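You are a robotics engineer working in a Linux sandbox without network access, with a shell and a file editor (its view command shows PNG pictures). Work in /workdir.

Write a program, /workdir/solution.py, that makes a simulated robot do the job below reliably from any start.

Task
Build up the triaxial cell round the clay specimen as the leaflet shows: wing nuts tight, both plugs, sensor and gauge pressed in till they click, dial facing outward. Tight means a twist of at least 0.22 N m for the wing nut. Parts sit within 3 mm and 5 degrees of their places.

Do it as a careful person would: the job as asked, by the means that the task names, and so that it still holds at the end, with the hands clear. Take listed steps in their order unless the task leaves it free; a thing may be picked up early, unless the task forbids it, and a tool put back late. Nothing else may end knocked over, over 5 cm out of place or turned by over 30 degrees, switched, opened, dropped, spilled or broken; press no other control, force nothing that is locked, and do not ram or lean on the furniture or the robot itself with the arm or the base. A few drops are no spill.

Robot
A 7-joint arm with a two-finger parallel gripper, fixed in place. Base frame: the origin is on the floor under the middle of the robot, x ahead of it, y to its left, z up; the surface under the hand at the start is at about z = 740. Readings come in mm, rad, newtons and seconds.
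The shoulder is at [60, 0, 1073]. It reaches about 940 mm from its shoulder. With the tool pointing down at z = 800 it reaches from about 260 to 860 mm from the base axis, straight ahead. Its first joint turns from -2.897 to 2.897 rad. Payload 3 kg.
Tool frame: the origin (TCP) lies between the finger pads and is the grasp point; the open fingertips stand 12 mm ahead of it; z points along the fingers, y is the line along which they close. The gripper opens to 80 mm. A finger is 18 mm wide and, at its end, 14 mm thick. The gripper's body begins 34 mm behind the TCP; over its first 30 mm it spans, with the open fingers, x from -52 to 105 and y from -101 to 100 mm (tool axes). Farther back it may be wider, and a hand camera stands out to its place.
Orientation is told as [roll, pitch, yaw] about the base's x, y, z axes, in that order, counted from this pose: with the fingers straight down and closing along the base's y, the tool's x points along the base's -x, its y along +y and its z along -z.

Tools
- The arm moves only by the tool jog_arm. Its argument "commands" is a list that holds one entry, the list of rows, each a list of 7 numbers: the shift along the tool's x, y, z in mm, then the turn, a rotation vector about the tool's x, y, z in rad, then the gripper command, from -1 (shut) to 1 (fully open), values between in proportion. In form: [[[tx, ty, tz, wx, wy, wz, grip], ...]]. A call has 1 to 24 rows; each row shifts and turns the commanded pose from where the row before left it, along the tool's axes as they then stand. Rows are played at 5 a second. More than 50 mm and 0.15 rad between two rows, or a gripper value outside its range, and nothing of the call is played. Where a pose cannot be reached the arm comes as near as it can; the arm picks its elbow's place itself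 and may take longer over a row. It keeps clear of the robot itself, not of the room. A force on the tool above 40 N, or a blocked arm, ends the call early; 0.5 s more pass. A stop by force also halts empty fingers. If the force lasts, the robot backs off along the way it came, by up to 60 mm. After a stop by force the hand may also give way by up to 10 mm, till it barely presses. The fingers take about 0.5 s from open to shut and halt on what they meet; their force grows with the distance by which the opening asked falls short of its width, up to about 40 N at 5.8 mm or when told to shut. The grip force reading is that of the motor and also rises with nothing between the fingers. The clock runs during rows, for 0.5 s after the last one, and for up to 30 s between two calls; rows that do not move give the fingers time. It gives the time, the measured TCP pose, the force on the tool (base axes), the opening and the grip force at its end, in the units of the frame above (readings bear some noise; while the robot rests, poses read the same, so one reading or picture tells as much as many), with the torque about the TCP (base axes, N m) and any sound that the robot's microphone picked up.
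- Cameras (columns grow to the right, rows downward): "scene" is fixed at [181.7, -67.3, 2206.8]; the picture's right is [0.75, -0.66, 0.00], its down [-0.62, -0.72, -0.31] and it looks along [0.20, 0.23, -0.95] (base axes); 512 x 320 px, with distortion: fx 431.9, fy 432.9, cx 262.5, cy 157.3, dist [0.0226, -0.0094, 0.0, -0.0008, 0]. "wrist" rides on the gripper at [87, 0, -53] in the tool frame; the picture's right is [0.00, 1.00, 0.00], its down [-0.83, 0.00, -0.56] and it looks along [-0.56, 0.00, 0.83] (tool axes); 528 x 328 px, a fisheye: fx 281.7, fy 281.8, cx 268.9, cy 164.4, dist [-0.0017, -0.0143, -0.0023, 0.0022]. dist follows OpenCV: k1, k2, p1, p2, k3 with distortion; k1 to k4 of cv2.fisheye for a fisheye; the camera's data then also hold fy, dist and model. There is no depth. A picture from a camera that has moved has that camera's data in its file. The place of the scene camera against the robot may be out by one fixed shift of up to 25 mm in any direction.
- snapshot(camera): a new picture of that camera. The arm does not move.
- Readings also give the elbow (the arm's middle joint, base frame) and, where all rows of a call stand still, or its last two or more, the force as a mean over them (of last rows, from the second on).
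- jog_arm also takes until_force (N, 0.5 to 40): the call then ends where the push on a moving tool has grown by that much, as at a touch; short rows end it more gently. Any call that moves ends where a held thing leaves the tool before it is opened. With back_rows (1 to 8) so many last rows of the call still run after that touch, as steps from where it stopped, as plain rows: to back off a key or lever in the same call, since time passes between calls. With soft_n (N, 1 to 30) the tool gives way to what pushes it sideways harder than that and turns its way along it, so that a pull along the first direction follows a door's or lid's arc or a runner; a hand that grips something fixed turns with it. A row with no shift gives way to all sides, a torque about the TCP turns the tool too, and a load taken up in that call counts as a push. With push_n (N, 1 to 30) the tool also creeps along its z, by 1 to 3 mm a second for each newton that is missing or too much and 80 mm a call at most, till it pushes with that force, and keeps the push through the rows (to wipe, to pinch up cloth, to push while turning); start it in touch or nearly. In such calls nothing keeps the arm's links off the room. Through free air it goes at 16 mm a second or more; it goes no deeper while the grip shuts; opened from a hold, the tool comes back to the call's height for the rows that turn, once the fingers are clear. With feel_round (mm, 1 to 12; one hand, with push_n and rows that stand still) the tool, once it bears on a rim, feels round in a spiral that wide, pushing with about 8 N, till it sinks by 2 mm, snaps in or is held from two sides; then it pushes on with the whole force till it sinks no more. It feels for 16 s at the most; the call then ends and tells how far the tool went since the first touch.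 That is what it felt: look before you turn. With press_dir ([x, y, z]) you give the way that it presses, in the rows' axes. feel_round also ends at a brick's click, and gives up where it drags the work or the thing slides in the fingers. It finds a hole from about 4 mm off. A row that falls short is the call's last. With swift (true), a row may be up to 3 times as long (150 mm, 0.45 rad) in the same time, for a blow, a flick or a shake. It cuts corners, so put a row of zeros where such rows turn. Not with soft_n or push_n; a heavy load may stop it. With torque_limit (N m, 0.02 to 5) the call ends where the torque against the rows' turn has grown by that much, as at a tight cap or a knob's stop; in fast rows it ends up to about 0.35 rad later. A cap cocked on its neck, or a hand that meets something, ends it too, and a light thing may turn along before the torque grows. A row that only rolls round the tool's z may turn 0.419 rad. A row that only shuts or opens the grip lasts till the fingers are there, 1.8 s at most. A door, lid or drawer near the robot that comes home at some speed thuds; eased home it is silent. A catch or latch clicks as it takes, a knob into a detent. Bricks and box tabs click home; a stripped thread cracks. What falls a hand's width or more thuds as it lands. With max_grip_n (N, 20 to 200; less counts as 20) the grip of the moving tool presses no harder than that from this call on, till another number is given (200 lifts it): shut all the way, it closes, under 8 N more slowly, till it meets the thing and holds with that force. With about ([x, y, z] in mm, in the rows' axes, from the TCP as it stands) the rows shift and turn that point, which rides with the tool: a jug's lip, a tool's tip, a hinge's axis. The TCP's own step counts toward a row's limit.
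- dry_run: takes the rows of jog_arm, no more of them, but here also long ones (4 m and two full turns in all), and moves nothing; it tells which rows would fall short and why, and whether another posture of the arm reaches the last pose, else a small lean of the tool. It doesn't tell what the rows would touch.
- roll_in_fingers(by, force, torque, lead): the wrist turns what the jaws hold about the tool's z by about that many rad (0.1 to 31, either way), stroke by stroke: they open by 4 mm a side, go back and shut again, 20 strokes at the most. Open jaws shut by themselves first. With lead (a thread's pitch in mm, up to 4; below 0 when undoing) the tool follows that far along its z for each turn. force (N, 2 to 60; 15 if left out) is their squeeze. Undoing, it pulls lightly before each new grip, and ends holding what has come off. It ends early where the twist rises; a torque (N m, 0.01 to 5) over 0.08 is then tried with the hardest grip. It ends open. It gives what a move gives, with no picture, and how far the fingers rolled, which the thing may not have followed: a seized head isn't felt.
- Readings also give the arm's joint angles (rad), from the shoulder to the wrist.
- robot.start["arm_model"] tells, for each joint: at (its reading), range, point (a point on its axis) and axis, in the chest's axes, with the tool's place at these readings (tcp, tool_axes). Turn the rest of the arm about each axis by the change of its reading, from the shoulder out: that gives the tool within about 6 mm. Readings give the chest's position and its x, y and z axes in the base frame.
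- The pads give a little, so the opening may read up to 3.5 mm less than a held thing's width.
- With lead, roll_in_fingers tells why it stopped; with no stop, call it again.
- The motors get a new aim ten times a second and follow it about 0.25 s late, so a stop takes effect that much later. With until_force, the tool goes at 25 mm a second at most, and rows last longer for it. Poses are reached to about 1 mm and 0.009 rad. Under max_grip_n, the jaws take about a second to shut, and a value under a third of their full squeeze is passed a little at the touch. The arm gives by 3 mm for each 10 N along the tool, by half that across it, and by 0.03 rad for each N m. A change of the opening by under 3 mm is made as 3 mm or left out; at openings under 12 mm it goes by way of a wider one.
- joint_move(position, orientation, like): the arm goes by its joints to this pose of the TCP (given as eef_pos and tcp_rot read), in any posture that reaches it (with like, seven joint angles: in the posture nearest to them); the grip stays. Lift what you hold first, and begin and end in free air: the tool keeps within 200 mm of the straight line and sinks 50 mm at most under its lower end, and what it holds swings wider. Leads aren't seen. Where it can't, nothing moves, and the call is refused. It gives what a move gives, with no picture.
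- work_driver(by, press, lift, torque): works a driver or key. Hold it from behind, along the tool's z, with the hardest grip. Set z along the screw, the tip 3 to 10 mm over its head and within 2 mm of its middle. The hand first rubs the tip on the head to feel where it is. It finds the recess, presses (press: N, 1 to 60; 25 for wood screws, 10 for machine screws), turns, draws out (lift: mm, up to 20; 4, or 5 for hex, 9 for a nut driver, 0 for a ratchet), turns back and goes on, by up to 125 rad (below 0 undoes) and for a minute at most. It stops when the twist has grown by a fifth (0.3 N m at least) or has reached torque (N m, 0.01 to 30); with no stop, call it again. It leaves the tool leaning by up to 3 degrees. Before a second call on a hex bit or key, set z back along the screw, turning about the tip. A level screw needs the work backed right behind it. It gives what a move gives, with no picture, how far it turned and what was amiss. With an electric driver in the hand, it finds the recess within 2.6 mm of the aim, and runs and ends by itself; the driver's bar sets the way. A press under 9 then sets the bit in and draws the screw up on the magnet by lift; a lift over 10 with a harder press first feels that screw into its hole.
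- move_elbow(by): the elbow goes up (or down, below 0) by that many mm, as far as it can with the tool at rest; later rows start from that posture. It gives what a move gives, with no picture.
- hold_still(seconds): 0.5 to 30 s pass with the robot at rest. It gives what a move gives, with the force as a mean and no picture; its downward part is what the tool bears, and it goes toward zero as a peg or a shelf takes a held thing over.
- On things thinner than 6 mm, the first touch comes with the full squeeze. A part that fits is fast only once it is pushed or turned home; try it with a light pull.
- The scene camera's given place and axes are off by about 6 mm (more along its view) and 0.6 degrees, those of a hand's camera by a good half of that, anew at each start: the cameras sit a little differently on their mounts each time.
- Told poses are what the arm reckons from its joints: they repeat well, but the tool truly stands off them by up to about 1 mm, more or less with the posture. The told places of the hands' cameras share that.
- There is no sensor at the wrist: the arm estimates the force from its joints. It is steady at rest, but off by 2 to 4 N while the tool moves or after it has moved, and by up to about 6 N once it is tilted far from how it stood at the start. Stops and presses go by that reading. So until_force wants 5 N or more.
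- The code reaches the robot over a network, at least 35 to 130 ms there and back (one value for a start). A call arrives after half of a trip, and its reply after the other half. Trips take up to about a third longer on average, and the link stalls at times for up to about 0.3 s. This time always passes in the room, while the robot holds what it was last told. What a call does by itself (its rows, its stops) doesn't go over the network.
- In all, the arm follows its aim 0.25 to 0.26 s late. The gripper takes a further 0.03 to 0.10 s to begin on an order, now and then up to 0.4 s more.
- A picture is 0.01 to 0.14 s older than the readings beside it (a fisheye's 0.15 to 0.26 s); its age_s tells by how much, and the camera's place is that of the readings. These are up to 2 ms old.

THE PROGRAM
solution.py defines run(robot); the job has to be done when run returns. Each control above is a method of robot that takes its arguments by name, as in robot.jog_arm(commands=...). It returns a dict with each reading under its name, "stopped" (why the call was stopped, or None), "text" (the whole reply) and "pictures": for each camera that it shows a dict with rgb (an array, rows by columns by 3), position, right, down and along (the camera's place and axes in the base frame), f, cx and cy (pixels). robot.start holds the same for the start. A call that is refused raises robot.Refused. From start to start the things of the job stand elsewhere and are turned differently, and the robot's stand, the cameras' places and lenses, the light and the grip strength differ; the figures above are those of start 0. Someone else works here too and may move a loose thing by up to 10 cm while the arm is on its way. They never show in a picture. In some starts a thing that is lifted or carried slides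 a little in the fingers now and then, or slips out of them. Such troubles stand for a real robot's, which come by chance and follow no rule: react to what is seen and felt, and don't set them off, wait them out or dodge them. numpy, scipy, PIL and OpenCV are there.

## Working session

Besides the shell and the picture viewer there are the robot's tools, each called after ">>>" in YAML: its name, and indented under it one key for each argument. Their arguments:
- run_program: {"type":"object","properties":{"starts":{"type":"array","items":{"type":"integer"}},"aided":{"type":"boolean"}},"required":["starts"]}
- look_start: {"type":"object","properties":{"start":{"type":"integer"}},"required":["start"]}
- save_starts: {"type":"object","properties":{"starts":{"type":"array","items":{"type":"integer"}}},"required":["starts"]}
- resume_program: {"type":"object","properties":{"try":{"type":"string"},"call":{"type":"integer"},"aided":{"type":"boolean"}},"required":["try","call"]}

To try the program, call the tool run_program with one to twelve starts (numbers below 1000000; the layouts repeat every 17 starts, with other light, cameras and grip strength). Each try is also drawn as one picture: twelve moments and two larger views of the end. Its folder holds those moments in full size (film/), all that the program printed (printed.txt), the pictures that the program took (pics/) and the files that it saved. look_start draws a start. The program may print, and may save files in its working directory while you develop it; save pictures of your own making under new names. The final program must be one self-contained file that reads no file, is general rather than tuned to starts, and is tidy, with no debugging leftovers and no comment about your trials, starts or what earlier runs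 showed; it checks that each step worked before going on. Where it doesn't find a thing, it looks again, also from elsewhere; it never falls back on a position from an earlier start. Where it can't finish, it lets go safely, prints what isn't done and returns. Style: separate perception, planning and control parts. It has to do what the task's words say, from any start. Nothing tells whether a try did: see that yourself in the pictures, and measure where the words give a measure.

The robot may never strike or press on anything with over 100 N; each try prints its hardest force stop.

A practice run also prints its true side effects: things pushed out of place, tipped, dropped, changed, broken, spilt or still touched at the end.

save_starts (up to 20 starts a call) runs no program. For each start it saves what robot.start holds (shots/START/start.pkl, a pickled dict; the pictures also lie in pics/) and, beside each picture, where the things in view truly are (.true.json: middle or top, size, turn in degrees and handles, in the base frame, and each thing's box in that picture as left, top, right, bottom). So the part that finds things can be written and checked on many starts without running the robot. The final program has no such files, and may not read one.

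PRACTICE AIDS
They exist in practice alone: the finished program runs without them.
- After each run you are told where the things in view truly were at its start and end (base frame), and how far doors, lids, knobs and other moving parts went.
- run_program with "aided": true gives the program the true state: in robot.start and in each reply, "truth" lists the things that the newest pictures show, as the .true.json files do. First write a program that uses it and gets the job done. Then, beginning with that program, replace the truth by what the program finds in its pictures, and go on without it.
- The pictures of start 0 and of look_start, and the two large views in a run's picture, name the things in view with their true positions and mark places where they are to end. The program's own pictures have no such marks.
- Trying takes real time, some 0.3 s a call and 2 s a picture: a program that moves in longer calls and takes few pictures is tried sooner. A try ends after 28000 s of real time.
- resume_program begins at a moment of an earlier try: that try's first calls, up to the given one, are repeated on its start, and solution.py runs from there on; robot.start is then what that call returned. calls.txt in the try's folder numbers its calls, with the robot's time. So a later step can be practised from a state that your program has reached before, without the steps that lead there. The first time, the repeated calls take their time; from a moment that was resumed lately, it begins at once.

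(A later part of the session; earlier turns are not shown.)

```bash
cd /workdir; cat src/s36_bench.py src/s62_scout.py src/s52_plan.py
```

```text
# ============================================================================
# Perception, 4: what is believed to be on the bench
# ============================================================================

# Things are looked for in rounds, plain ones first, so that they are not taken for the faint ones.
ROUNDS = [["base"], ["leaflet", "head", "rack", "ring", "tray"],
          ["disc", "disc", "specimen", "cap", "gauge", "sensor", "red plug", "vent plug", "holder"],
          ["wall", "nut", "nut", "nut", "nut"], ["ram"], ["ball"]]
LEAST_MERIT = {"leaflet": 0.5, "wall": 0.04, "ram": 0.08, "nut": 0.08}
FURNISHINGS = ("base", "leaflet", "rack", "tray")
TOPS = {"tray": (7.6, RAIL_TOP), "rack": (RACK_TOP,), "base": (PLATE_TOP,), "head": (HEAD_TOP,)}


def turn_to_vent(head, pictures):
    """The head looks the same after a quarter turn, but for its vent. Turns it so that the vent lies on a dark spot."""
    def darkness(pose):
        points = np.r_[VENT_PLACE, HEAD_TOP] + np.vstack([1.2 * circle(8), 5.5 * circle(8)])
        depths = []
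        for picture in pictures:
            pixels = picture.project(apply(pose, points))
            if picture.shows(pixels).all() and not head.shape.hides(points, apply(inverse(pose), picture.eye)).any():
                spot, round_it = sample(picture.tones, pixels)[:, 2].reshape(2, -1)
                depths.append(np.sort(round_it)[1] - spot.mean())
        return max(depths, default=0.1)
    head.pose = max((head.pose @ turn_z(k * math.pi / 2) for k in range(4)), key=darkness)


def add_details(thing, pictures, others):
    if thing.kind == "head":
        turn_to_vent(thing, pictures)
    if thing.kind in ("nut", "gauge") and not thing.upright:
        thing.pose = tilted(thing, pictures, others).pose


class Bench:
    """The things found so far, and the ways in which new pictures correct them."""

    def __init__(self, camera):
        self.camera, self.things, self.footprint, self.traces = camera, [], [], []

    def all(self, kind):
        return [thing for thing in self.things if thing.kind == kind]

    def one(self, kind):
        return next(iter(self.all(kind)), None)

    def loose(self, kind):
        """Of the things of this kind that are not fitted yet, the one that showed best."""
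        return max((thing for thing in self.all(kind) if not thing.fitted), key=lambda thing: thing.merit, default=None)

    def besides(self, thing):
        return [other for other in self.things if other is not thing]

    def missing(self):
        kinds = sum(ROUNDS, [])
        for thing in self.things:
            kinds.remove(thing.kind)
        return kinds

    def find(self, kinds, pictures, centre, reach):
        """Looks for things of these kinds round the centre, and takes in those that are found."""
        for round_ in ROUNDS:
            wanted = [kind for kind in kinds if kind in round_]
            if not wanted:
                continue
            known = [thing for thing in self.things if thing.kind != "tray" or not {"disc", "ring"} & set(wanted)]
            for merit, thing in search(wanted, pictures, known, centre, reach):
                if (thing.kind in wanted and merit > LEAST_MERIT.get(thing.kind, 0.12)
                        and all(overlap(thing, other) < 4 for other in self.things)):
                    thing.merit = merit
                    add_details(thing, best_views(thing, pictures), self.things)
                    wanted.remove(thing.kind)
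                    self.things.append(thing)
        self.traces = [(kind, place) for kind, place in self.traces if kind in self.missing() + [None]]

    def suspects(self, kind, pictures, centre, reach):
        """What may be a dropped thing of this kind, on the bench or on something else: the likeliest first."""
        floors = [(None, 0.0)] + [(thing, thing.pose[2, 3] + top - TABLE_Z) for thing in self.things for top in TOPS.get(thing.kind, ())
                                  if np.linalg.norm((thing.middle - centre)[:2]) < reach + thing.shape.size]
        rests, found = [rest for rest in RESTS + FALLEN if rest.pose[2, 3] != RAIL_TOP], []
        for support, floor in floors:
            known = [other for other in self.besides(support)
                     if other.pose[2, 3] > TABLE_Z + floor - 15 or not other.fitted and other.kind != "base"]
            area = (support.middle, support.shape.size) if support and reach > support.shape.size else (centre, reach)
            found += [(merit * (0.7 if support else 1.0), thing) for merit, thing in search([kind], pictures, known, *area, floor, rests)
                      if abs(sunk(thing, self.things)) < 8]
        return sorted(found, key=lambda pair: -pair[0])

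    def adopt(self, kind, pictures, centre):
        """Takes in a dropped thing, if close pictures show one at the centre. Gives it, or None."""
        trials = [tilted(thing, pictures, self.things, True) if kind != "ball" else thing
                  for _, thing in self.suspects(kind, pictures, centre, 25)[:3]]
        for thing in trials:
            thing.merit = 1.0 if kind == "ball" else Evidence(thing, pictures, self.things).merit
        best = max((thing for thing in trials if sunk(thing, self.things) < 4), key=lambda thing: thing.merit, default=None)
        if best is None or best.merit < 1.4 * LEAST_MERIT.get(kind, 0.12):
            return None
        if kind == "head":
            turn_to_vent(best, pictures)
        self.things.append(best)
        return best

    def lose(self, thing, place=None):
        """Forgets a thing, but for the place round which it may be."""
        self.things.remove(thing)
        self.traces.append((thing.kind, np.r_[(thing.middle if place is None else place)[:2], TABLE_Z]))

    def surroundings(self, thing):
        """What a thing can hide behind, or cannot reach into. The tray carries things."""
        return [other for other in self.besides(thing) if other.kind != "tray" or thing.kind not in ("disc", "ring")]

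    def move(self, thing, pose):
        """The cell moves as a whole with its base or its head, and whatever stands in the rack moves with the rack."""
        change, cell = pose @ inverse(thing.pose), thing.kind == "base" or thing.kind == "head" and thing.fitted
        for other in self.besides(thing):
            if cell and (other.fitted or other.kind == "base") or other.racked and thing.kind == "rack":
                other.pose = change @ other.pose
        thing.pose = pose

    def confirm(self, thing, pictures):
        """Corrects the pose of a thing that should be about where it was. Gives its merit, or 0 if it is not there."""
        others = self.surroundings(thing)
        if thing.kind == "ball":
            trials = search_ball(pictures, others, thing.middle, 20)
        else:
            turns = np.radians(range(0, 180, 12)) if thing.kind == "nut" and thing.upright else [0.0]
            trials = [Thing(thing.kind, thing.pose), *comb(thing, pictures, others, turns, 6 if thing.fitted else 12, 1.2, 2)]
            trials = [(favour * Evidence(settle(trial, pictures, others), pictures, others).merit, trial)
                      for trial, favour in zip(trials, (1.15, 1, 1))]
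            if thing.kind not in FURNISHINGS and not thing.upright:
                trials += search([thing.kind], pictures, others, thing.middle, 20)
        merit, best = max(trials, key=lambda pair: pair[0], default=(0.0, thing))
        if merit < 0.7 * LEAST_MERIT.get(thing.kind, 0.12):
            return 0.0
        if thing.kind in ("nut", "gauge") and not best.leaning and not best.upright:
            best = tilted(best, pictures, others)
        self.move(thing, best.pose)
        return merit

    def relocate(self, thing, pictures):
        """Finds a thing that has been moved along with all that it carries. A closed cell shows best by its head."""
        mark = next((head for head in self.all("head") if head.fitted and thing.kind == "base"), thing)
        others = [other for other in self.besides(thing) if not other.fitted and not other.racked]
        for merit, found in search([mark.kind], pictures, others, mark.middle, 160, mark.pose[2, 3] - TABLE_Z)[:1]:
            poses = [found.pose @ turn_z(k * math.pi / 2) for k in range(1 if mark is thing else 4)]
            if merit > 0.08:
                self.move(mark, min(poses, key=lambda pose: gap(pose, mark.pose)[1]))

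    def calibrate_by_fingers(self, pictures):
        align_fingers(self.camera, pictures)
        calibrate(self.camera, pictures, [], [])

    def calibrate_by_base(self, finger_pictures, pictures):
        """Takes the bench's grey from round the base, and refines the camera's seat with the base's many edges."""
        base = self.one("base")
        spots = np.vstack([base.pose[:3, 3] + radius * circle(60) for radius in (160, 220)])
        greys = [sample(p.rgb, p.project(spots))[p.shows(p.project(spots))] for p in pictures]
        self.camera.grey = np.median(np.vstack(greys), axis=0).astype(np.float32)
        calibrate(self.camera, finger_pictures, [(base, best_views(base, pictures, 6))], self.things)

    def calibrate_by_all(self, finger_pictures, pictures):
        plain = [thing for thing in self.things if thing.kind in ("base", "head", "rack", "ring", "disc", "cap", "holder")]
        calibrate(self.camera, finger_pictures, [(t, best_views(t, pictures, 5)) for t in plain], self.things, (2.5, 2, 1.5))
# ============================================================================
# Control, 2: travelling over the bench and looking at it
# ============================================================================

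class Scout:
    """Takes the hand from place to place, takes pictures and keeps the belief about the bench up to date."""

    def __init__(self, robot):
        self.arm, self.kinematics = Arm(robot), Kinematics(robot.start)
        self.bench = Bench(Camera(robot.start["pictures"]["wrist"], self.arm.pose))
        self.grasp = np.eye(4)

    def space(self, without=None):
        """The room round the hand. It keeps higher than anything that is not found yet or that someone may move."""
        things = [thing for thing in self.bench.things if thing not in (self.arm.load, without)]
        loose = [thing.kind for thing in things if not thing.fitted and thing.kind not in FURNISHINGS]
        headroom = max([80.0] + [float(np.ptp(SHAPES[kind].skin[:, 2])) for kind in loose + self.bench.missing()])
        return Space(self.kinematics, things, headroom, 35.0 * bool(self.bench.missing()))

    def carried(self):
        load = [apply(inverse(self.grasp), self.arm.load.shape.skin)] if self.arm.load else []
        return np.vstack([finger_points(self.arm.width)] + load)

    def travel(self, goal):
        """Goes to the goal by a way that the arm says it can follow, if need be from an easier posture."""
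        space = self.space()
        for fresh in (False, True):
            if fresh:
                self.ease(space, goal)
            for route in routes(space, self.arm.joints, self.arm.aim, goal, self.carried()):
                if self.arm.can_follow(route):
                    return self.arm.move(*route)
        raise Unreachable("there is no way there")

    def hover(self, tool):
        """Goes to the travelling height over a pose, in a posture that leaves the arm room on its way down to it."""
        space = self.space()
        over = raised(tool, space.cruise_lack([tool], self.carried())[0])
        self.travel(over)
        (now, room), (best, _) = self.kinematics.solve([tool], self.arm.joints, 12, 0.0), self.kinematics.reach([tool])
        if room[0] < 0 or space.arm_lack(now)[0] > max(-10, space.arm_lack(best)[0] + 3):
            high = raised(over, 60)
            self.arm.follow([high])
            self.arm.take_posture(high, self.kinematics.solve([high], best)[0][0])
            self.arm.move(over)

    def ease(self, space, goal):
        """Goes high over the bench and takes up the posture there that suits the goal."""
        azimuth = self.kinematics.azimuth(self.arm.aim[:3, 3])
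        place = self.kinematics.around(azimuth, 480, TABLE_Z + 500)
        self.arm.follow([raised(self.arm.aim, space.cruise_lack([self.arm.aim], self.carried())[0])])
        self.arm.follow([raised(self.arm.aim, place[2] - self.arm.aim[2, 3] - 150), frame(place, self.arm.aim[:3, :3])])
        if self.arm.pose[2, 3] < place[2] - 60:
            raise Trouble("the arm cannot rise")
        high = frame(place) @ turn_z(azimuth - self.kinematics.azimuth(goal[:3, 3])) @ frame(axes=goal[:3, :3])
        self.arm.take_posture(high, self.kinematics.reach([high])[0][0])

    def look(self):
        self.arm.rest()
        rgb = self.arm.robot.snapshot(camera="wrist")["pictures"]["wrist"]["rgb"]
        load = Thing(self.arm.load.kind, self.arm.pose @ inverse(self.grasp)) if self.arm.load else None
        return Picture(self.bench.camera, rgb, self.arm.pose, self.arm.width, load)

    def look_from(self, views):
        """Pictures from those of the views that the arm can get to."""
        pictures = []
        for view in views:
            with contextlib.suppress(Trouble):
                self.travel(view)
                pictures.append(self.look())
        return pictures

    def look_at(self, spots, side=0.0):
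        space = self.space()
        views = [close_view(space, stop, side) for stop in tour(spots, self.arm.aim[:3, 3])]
        return self.look_from([view for view in views if view is not None])

    def survey(self):
        """Calibrates the camera and finds all things: first from high up, then from close by."""
        bench, kinematics = self.bench, self.kinematics
        pictures = self.look_from(ring_of_views(kinematics, np.radians(range(90, 9, -20)), 380, -0.2))
        fingers = pictures[-1:]
        for opening in (50, 22):
            self.arm.set_fingers(opening)
            fingers.append(self.look())
        self.arm.set_fingers(80)
        bench.calibrate_by_fingers(fingers)
        pictures += self.look_from(ring_of_views(kinematics, np.radians(range(-10, -71, -20)), 380, -0.2))
        bench.find(["base"], pictures, kinematics.shoulder, 850)
        middle = kinematics.azimuth(bench.one("base").middle) if bench.things else 0.0
        sweep = np.radians(range(-53, 60, 15) if bench.things else range(-90, 91, 15))
        pictures += self.look_from(ring_of_views(kinematics, middle + sweep, 590, 0.0))
        bench.things.clear()
        bench.find(["base"], pictures, kinematics.shoulder, 850)
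        if not bench.things:
            raise Trouble("the cell's base is nowhere to be seen")
        bench.calibrate_by_base(fingers, pictures)
        centre = bench.one("base").pose[:3, 3]
        bench.find(bench.missing(), pictures, centre, 700)
        small = [thing for thing in bench.things if thing.kind not in FURNISHINGS]
        spots = [np.r_[thing.middle[:2], TABLE_Z] for thing in small]
        pictures += self.look_at(spots)
< truncated lines 266-276 >
...t, place in bench.traces[::-1] if lost == kind][:3]
        for spots, centre, reach in rounds + [(grid[outside(bench.footprint, grid) < 130], self.kinematics.shoulder, 950)]:
            pictures = self.look_at([spot for spot in spots if 240 < self.kinematics.radius(spot) < 950])
            suspects = [thing.middle for merit, thing in bench.suspects(kind, pictures, centre, reach) if merit > 0.03]
            for spot in [spot for k, spot in enumerate(suspects) if all(math.dist(spot, other) > 25 for other in suspects[:k])][:3]:
                close = [picture for side in (-0.9, 0.0, 0.9) for picture in self.look_at([spot], side)]
                if thing := bench.adopt(kind, close, spot):
                    return thing
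        raise Trouble(f"the {kind} is nowhere to be seen")

    def look_round(self, place):
        """Finds out anew what stands round a place, from high enough to be clear of a cell that has been moved."""
        bench, azimuth = self.bench, self.kinematics.azimuth(place)
        self.arm.set_fingers(80)
        radius = float(np.clip(self.kinematics.radius(place), 400, 620))
        pictures = self.look_from(ring_of_views(self.kinematics, azimuth + np.array([-0.25, 0.0, 0.25]), radius, 0.0))
        near = [thing for thing in bench.things if np.linalg.norm(thing.middle[:2] - place[:2]) < 100 + thing.shape.size]
        for thing in near:
            views = best_views(thing, pictures)
            if views and not thing.fitted and thing.kind != "ball" and not bench.confirm(thing, views):
                if thing.kind in FURNISHINGS:
                    bench.relocate(thing, pictures)
                else:
                    bench.lose(thing)
        bench.find(bench.missing(), pictures, place, 220)
# ============================================================================
# Planning, 4: the leaflet's steps, and the transfers that bring a part to its seat
# ============================================================================

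class Seat:
    """A part's place on its host, the way it goes in, and how far over that place it is let go."""

    def __init__(self, name, kind, host, place, way, release=0.0):
        self.name, self.kind, self.host, self.place, self.way, self.release = name, kind, host, place, way, release
        self.part = None

    def pose(self, bench):
        return bench.one(self.host).pose @ shift(*self.place)


def leaflet_seats():
    specimen, upper_disc, cap = PEDESTAL_TOP + DISC_THICK + np.cumsum([0, 76, DISC_THICK])
    wall = PLATE_TOP + RING_THICK
    head = wall + WALL_HEIGHT - HEAD_UNDER
    return [Seat("sealing ring", "ring", "base", (0, 0, PLATE_TOP), "set", 12.0),
            Seat("lower disc", "disc", "base", (0, 0, PEDESTAL_TOP), "set"),
            Seat("specimen", "specimen", "base", (0, 0, specimen), "set"),
            Seat("upper disc", "disc", "base", (0, 0, upper_disc), "set"),
            Seat("loading cap", "cap", "base", (0, 0, cap), "set"),
            Seat("ball", "ball", "base", (0, 0, cap + 23), "drop", 3.5),
            Seat("cell wall", "wall", "base", (0, 0, wall), "slide"),
            Seat("cell head", "head", "base", (0, 0, head), "slide"),
            *[Seat(f"wing nut {k + 1}", "nut", "head", (*place, HEAD_TOP), "screw", 7.0) for k, place in enumerate(ROD_PLACES)],
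            Seat("vent plug", "vent plug", "head", (*VENT_PLACE, HEAD_TOP - 8), "press"),
            Seat("loading ram", "ram", "head", (0, 0, cap + 30 - head), "slide"),
            *[Seat(kind, kind, "base", (*place, PORT_TOP - 11), "press") for kind, place in PORT_PLACES.items()]]


ANY_SPIN = [turn_z(angle) for angle in np.radians(range(0, 360, 15))]
HALF_TURNS = ANY_SPIN[::12]
TOPPLING = [shift(z=9.5 * abs(math.sin(tilt))) @ turn_x(tilt) @ spin for tilt in (0.0, -0.22, 0.22, -0.48, 0.48) for spin in HALF_TURNS]
RACKED = {"vent plug": (3.5, 8.0), "red plug": (4.5, 11.0), "sensor": (4.5, 11.0), "gauge": (4.5, 11.0), "ram": (6.4, 20.0)}
SPARES = ((11.0, 0.0), (6.0, 4.0))
CRAMPED = np.array([np.inf, 12.0, 5.0, 1.5, 0.0])


class Stand:
    """A pose in which a part can be left, the spins about its z that make no difference, and the way it gets there."""

    def __init__(self, pose, spins, way="set", host=None, cost=0.0):
        self.pose, self.spins, self.way, self.host, self.cost = pose, spins, way, host, cost


def own_spins(kind, pose):
    if kind in ("head", "gauge"):
        return [LEVEL]
    if kind == "specimen" and abs(pose[2, 2]) < 0.5:
        return HALF_TURNS + [shift(z=2 * SHAPES[kind].middle[2]) @ turn_x(math.pi) @ spin for spin in HALF_TURNS]
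    return HALF_TURNS if kind == "nut" or abs(pose[2, 2]) < 0.5 else ANY_SPIN


def respun(part, like):
    """Of the poses in which the part would look the same, the one that is nearest to the given one."""
    spins = own_spins(part.kind, part.pose)
    if spins is ANY_SPIN:
        spins = [turn_z(heading(part.pose[:3, :3].T @ like[:3, 0]))]
    return min((part.pose @ spin for spin in spins), key=lambda pose: gap(pose, like)[1])


class Transfer:
    """One pick and place. For each end: the part's pose, spun to suit the hold, and the opening of the free fingers."""

    def __init__(self, hold, start, stand, end, cost):
        self.hold, self.stand, self.cost = hold, stand, cost
        (self.start, self.start_opening), (self.end, self.end_opening) = start, end


class Planner:
    """Finds the cheapest chain of transfers for a part, by way of free places on the bench and holes in the rack."""

    def __init__(self, space, bench, part):
        self.space, self.bench, self.part = space, bench, part
        self.start = Stand(part.pose, own_spins(part.kind, part.pose))
        usual, self.holds = holds_for(part)
        if self.holds:
            self.rate([self.start])
            fair = [self.holds[k] for k in np.argsort(self.start.arrivals)[:60] if np.isfinite(self.start.arrivals[k])]
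            usual += [hold for hold in fair if hold.clears(part.shape)][:24]
        self.holds = usual

    def free_spots(self, count=4):
        """Open places on the bench that are in easy reach and not far from the part."""
        kinematics, others = self.space.kinematics, self.bench.besides(self.part)
        spots = np.mgrid[0:900:15, -900:900:15, TABLE_Z:TABLE_Z + 1].reshape(3, -1).T
        radii = np.linalg.norm(spots[:, :2] - kinematics.shoulder[:2], axis=1)
        keep = (radii > 330) & (radii < 760) & (outside(self.bench.footprint, spots) < -0.7 * self.part.shape.size)
        spots, radii, room = spots[keep], radii[keep], np.inf
        points = np.vstack([apply(other.pose, other.shape.skin[::3]) for other in others])
        for height in (-5, 45, 70, 110, 150):
            apart = KDTree(points[points[:, 2] > TABLE_Z + height, :2]).query(spots[:, :2])[0]
            room = np.minimum(room, apart - max(height - 10, 0) / 2 - self.part.shape.size)
        for _, place in self.bench.traces:
            room = np.minimum(room, np.linalg.norm(spots - place, axis=1) - self.part.shape.size - 40)
        costs = 0.1 * np.maximum(70 - room, 0) + np.abs(radii - 540) / 120
        costs += np.linalg.norm(spots - self.part.middle, axis=1) / 300 + np.where(room < 8, np.inf, 0)
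        chosen = []
        while len(chosen) < count and np.isfinite(costs.min(initial=np.inf)):
            chosen.append((spots[costs.argmin()], 0.3 * costs.min()))
            costs[np.linalg.norm(spots - chosen[-1][0], axis=1) < 70] = np.inf
        return chosen

    def bench_stands(self):
        kind, stands = self.part.kind, []
        rests = [shift(z=-SHAPES[kind].skin[:, 2].min())] * (kind not in RACKED)
        if kind in RACKED and kind != "ram" or kind == "nut":
            rests += [lying(GRIPS[kind][2], roll) for roll in (0, math.pi)[:1 + (kind == "gauge")]]
        if self.part.leaning:
            rests.append(raised(self.part.pose, -self.part.bottom))
        for (spot, cost), rest in itertools.product(self.free_spots(), rests):
            middle = apply(rest, SHAPES[kind].middle) * (1, 1, 0)
            spins = TOPPLING if kind == "nut" and rest[2, 2] > 0.9 else own_spins(kind, rest)
            stands += [Stand(frame(spot) @ yaw @ frame(-middle) @ rest, spins, cost=cost)
                       for yaw in ([LEVEL] if spins is ANY_SPIN else ANY_SPIN[::2])]
        return stands

    def rack_stands(self):
        kind, rack = self.part.kind, self.bench.one("rack")
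        if kind not in RACKED or rack is None:
            return []
        stands = [Stand(rack.pose @ shift(x, 0, RACK_TOP - RACKED[kind][1]) @ yaw, own_spins(kind, LEVEL), "slide", rack, 4.0)
                  for x, radius in RACK_HOLES if radius == RACKED[kind][0] for yaw in (ANY_SPIN if kind == "gauge" else [LEVEL])]
        others = [other for other in self.bench.besides(self.part) if other is not rack]
        return [stand for stand in stands if all(overlap(Thing(kind, stand.pose), other) < 0.01 for other in others)]

    def ease(self, tools, holds):
        """For each tool pose, how hard it is for hand and arm to work there, and the opening that suits it."""
        space, costs, openings = self.space, np.full(len(tools), np.inf), np.zeros(len(tools))
        widths = np.array([hold.width for hold in holds])
        fine = (tools[:, 2, 2] < 0.1) & (np.linalg.norm(tools[:, :3, 3] - 207 * tools[:, :3, 2] - space.kinematics.shoulder, axis=1) < 810)
        for width, (spare, extra) in itertools.product(set(widths), SPARES):
            chosen = np.flatnonzero(fine & (widths == width) & (costs > extra))
            if len(chosen):
                opening = holds[chosen[0]].slack(spare)
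                cost = extra + CRAMPED[space.grade(tools[chosen], np.vstack([finger_points(opening), finger_points(width)]))]
                openings[chosen[cost < costs[chosen]]] = opening
                costs[chosen] = np.minimum(costs[chosen], cost)
        chosen = np.flatnonzero(np.isfinite(costs))
        if len(chosen):
            q, room = space.kinematics.reach(tools[chosen])
            rises = space.cruise_lack(tools[chosen], finger_points(80)) + self.part.shape.size
            room = np.minimum(room, space.kinematics.solve(lifted(tools[chosen], rises), q, 15)[1])
            azimuths = np.abs(q[:, 0])
            costs[chosen] += 25 * np.maximum(0.35 - room, 0) + 10 * np.maximum(azimuths - 1.6, 0) + 0.4 * np.abs(q[:, 4])
            costs[chosen[(room < 0.02) | (space.arm_lack(q) > -5)]] = np.inf
        return costs, openings

    def rate(self, stands):
        """For each stand and hold: the cost of working there, and the spin and the opening that go with it."""
        spins = [stand.pose @ np.array(stand.spins) for stand in stands]
        poses = np.array([hold.pose for hold in self.holds])
        tools = (np.concatenate(spins)[:, None] @ poses).reshape(-1, 4, 4)
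        costs, openings = (values.reshape(-1, len(poses)) for values in self.ease(tools, self.holds * (len(tools) // len(poses))))
        first, columns = 0, np.arange(len(poses))
        for stand, choices in zip(stands, spins):
            best = first + costs[first:first + len(choices)].argmin(0)
            stand.costs, stand.ends = costs[best, columns], list(zip(choices[best - first], openings[best, columns]))
            stand.arrivals = stand.costs + [hold.cost for hold in self.holds] + stand.cost + 12
            stand.arrivals[[stand.host is not None and not hold.exact for hold in self.holds]] = np.inf
            first += len(choices)

    def access(self):
        """How hard it is to take the part where it is."""
        self.rate([self.start])
        return float(self.start.arrivals.min()) - 12

    def upright_hold(self):
        """The easiest exact hold on the part where it is, with the part's pose that goes with it."""
        self.rate([self.start])
        k = np.argmin(np.where([hold.exact and hold.cost == 0 for hold in self.holds], self.start.costs, np.inf))
        return self.holds[k], self.start.ends[k][0]

    def first_transfer(self, goal=None):
        """The first transfer on the way to the goal, or to any other place if there is no goal. None if there is none."""
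        start = self.start
        self.rate([start] + [goal] * bool(goal))
        for tool in self.part.shunned:
            start.costs = start.costs + [15 * (gap(pose @ hold.pose, tool)[1] < 0.4) for hold, (pose, _) in zip(self.holds, start.ends)]
        stands, further = [goal] * bool(goal), [0.0] * bool(goal)
        if not goal or (start.costs + goal.arrivals).min() > 26:
            stops = self.bench_stands() + self.rack_stands()
            if stops:
                self.rate(stops)
                stands, further = stands + stops, further + list(self.remaining(stops, goal))
        if not stands:
            return None
        totals = start.costs + np.array([stand.arrivals + cost for stand, cost in zip(stands, further)])
        k, h = np.unravel_index(totals.argmin(), totals.shape)
        return Transfer(self.holds[h], start.ends[h], stands[k], stands[k].ends[h], totals[k, h]) if np.isfinite(totals[k, h]) else None

    @staticmethod
    def remaining(stops, goal):
        """For each stop, the cost of the rest of the way: by one more transfer or up to three."""
        if not goal:
            return np.zeros(len(stops))
        costs, arrivals = np.array([stop.costs for stop in stops]), np.array([stop.arrivals for stop in stops])
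        rest = (costs + goal.arrivals).min(1)
        for _ in range(2):
            rest = np.minimum(rest, (costs + (arrivals + rest[:, None]).min(0)).min(1))
        return rest


def foreseen(bench, seats, part):
    """The things round a part as they will stand when the seats that come before its own are filled."""
    things = bench.besides(part)
    for seat in itertools.takewhile(lambda seat: seat.kind != part.kind, (seat for seat in seats if not seat.part)):
        things = [thing for thing in things if thing.fitted or thing.kind != seat.kind]
        host = next(thing for thing in things if thing.kind == seat.host)
        things.append(Thing(seat.kind, host.pose @ shift(*seat.place)))
        things[-1].fitted = True
    return things


def blockers(kinematics, bench, part):
    """The loose parts near a part: first those without which it is easiest to take."""
    def access_without(other):
        return Planner(Space(kinematics, [t for t in bench.besides(part) if t is not other]), bench, part).access()
    near = [other for other in bench.besides(part) if other.kind in GRIPS and not other.fitted
            and np.linalg.norm(other.middle - part.middle) < 60 + other.shape.size + other.middle[2] - TABLE_Z]
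    return sorted(near, key=lambda other: (access_without(other), np.linalg.norm(other.middle - part.middle)))


def goal_of(seat, bench):
    spins = [LEVEL] if seat.kind in ("head", "gauge") else ANY_SPIN
    return Stand(raised(seat.pose(bench), seat.release), spins, seat.way, bench.one(seat.host))
```

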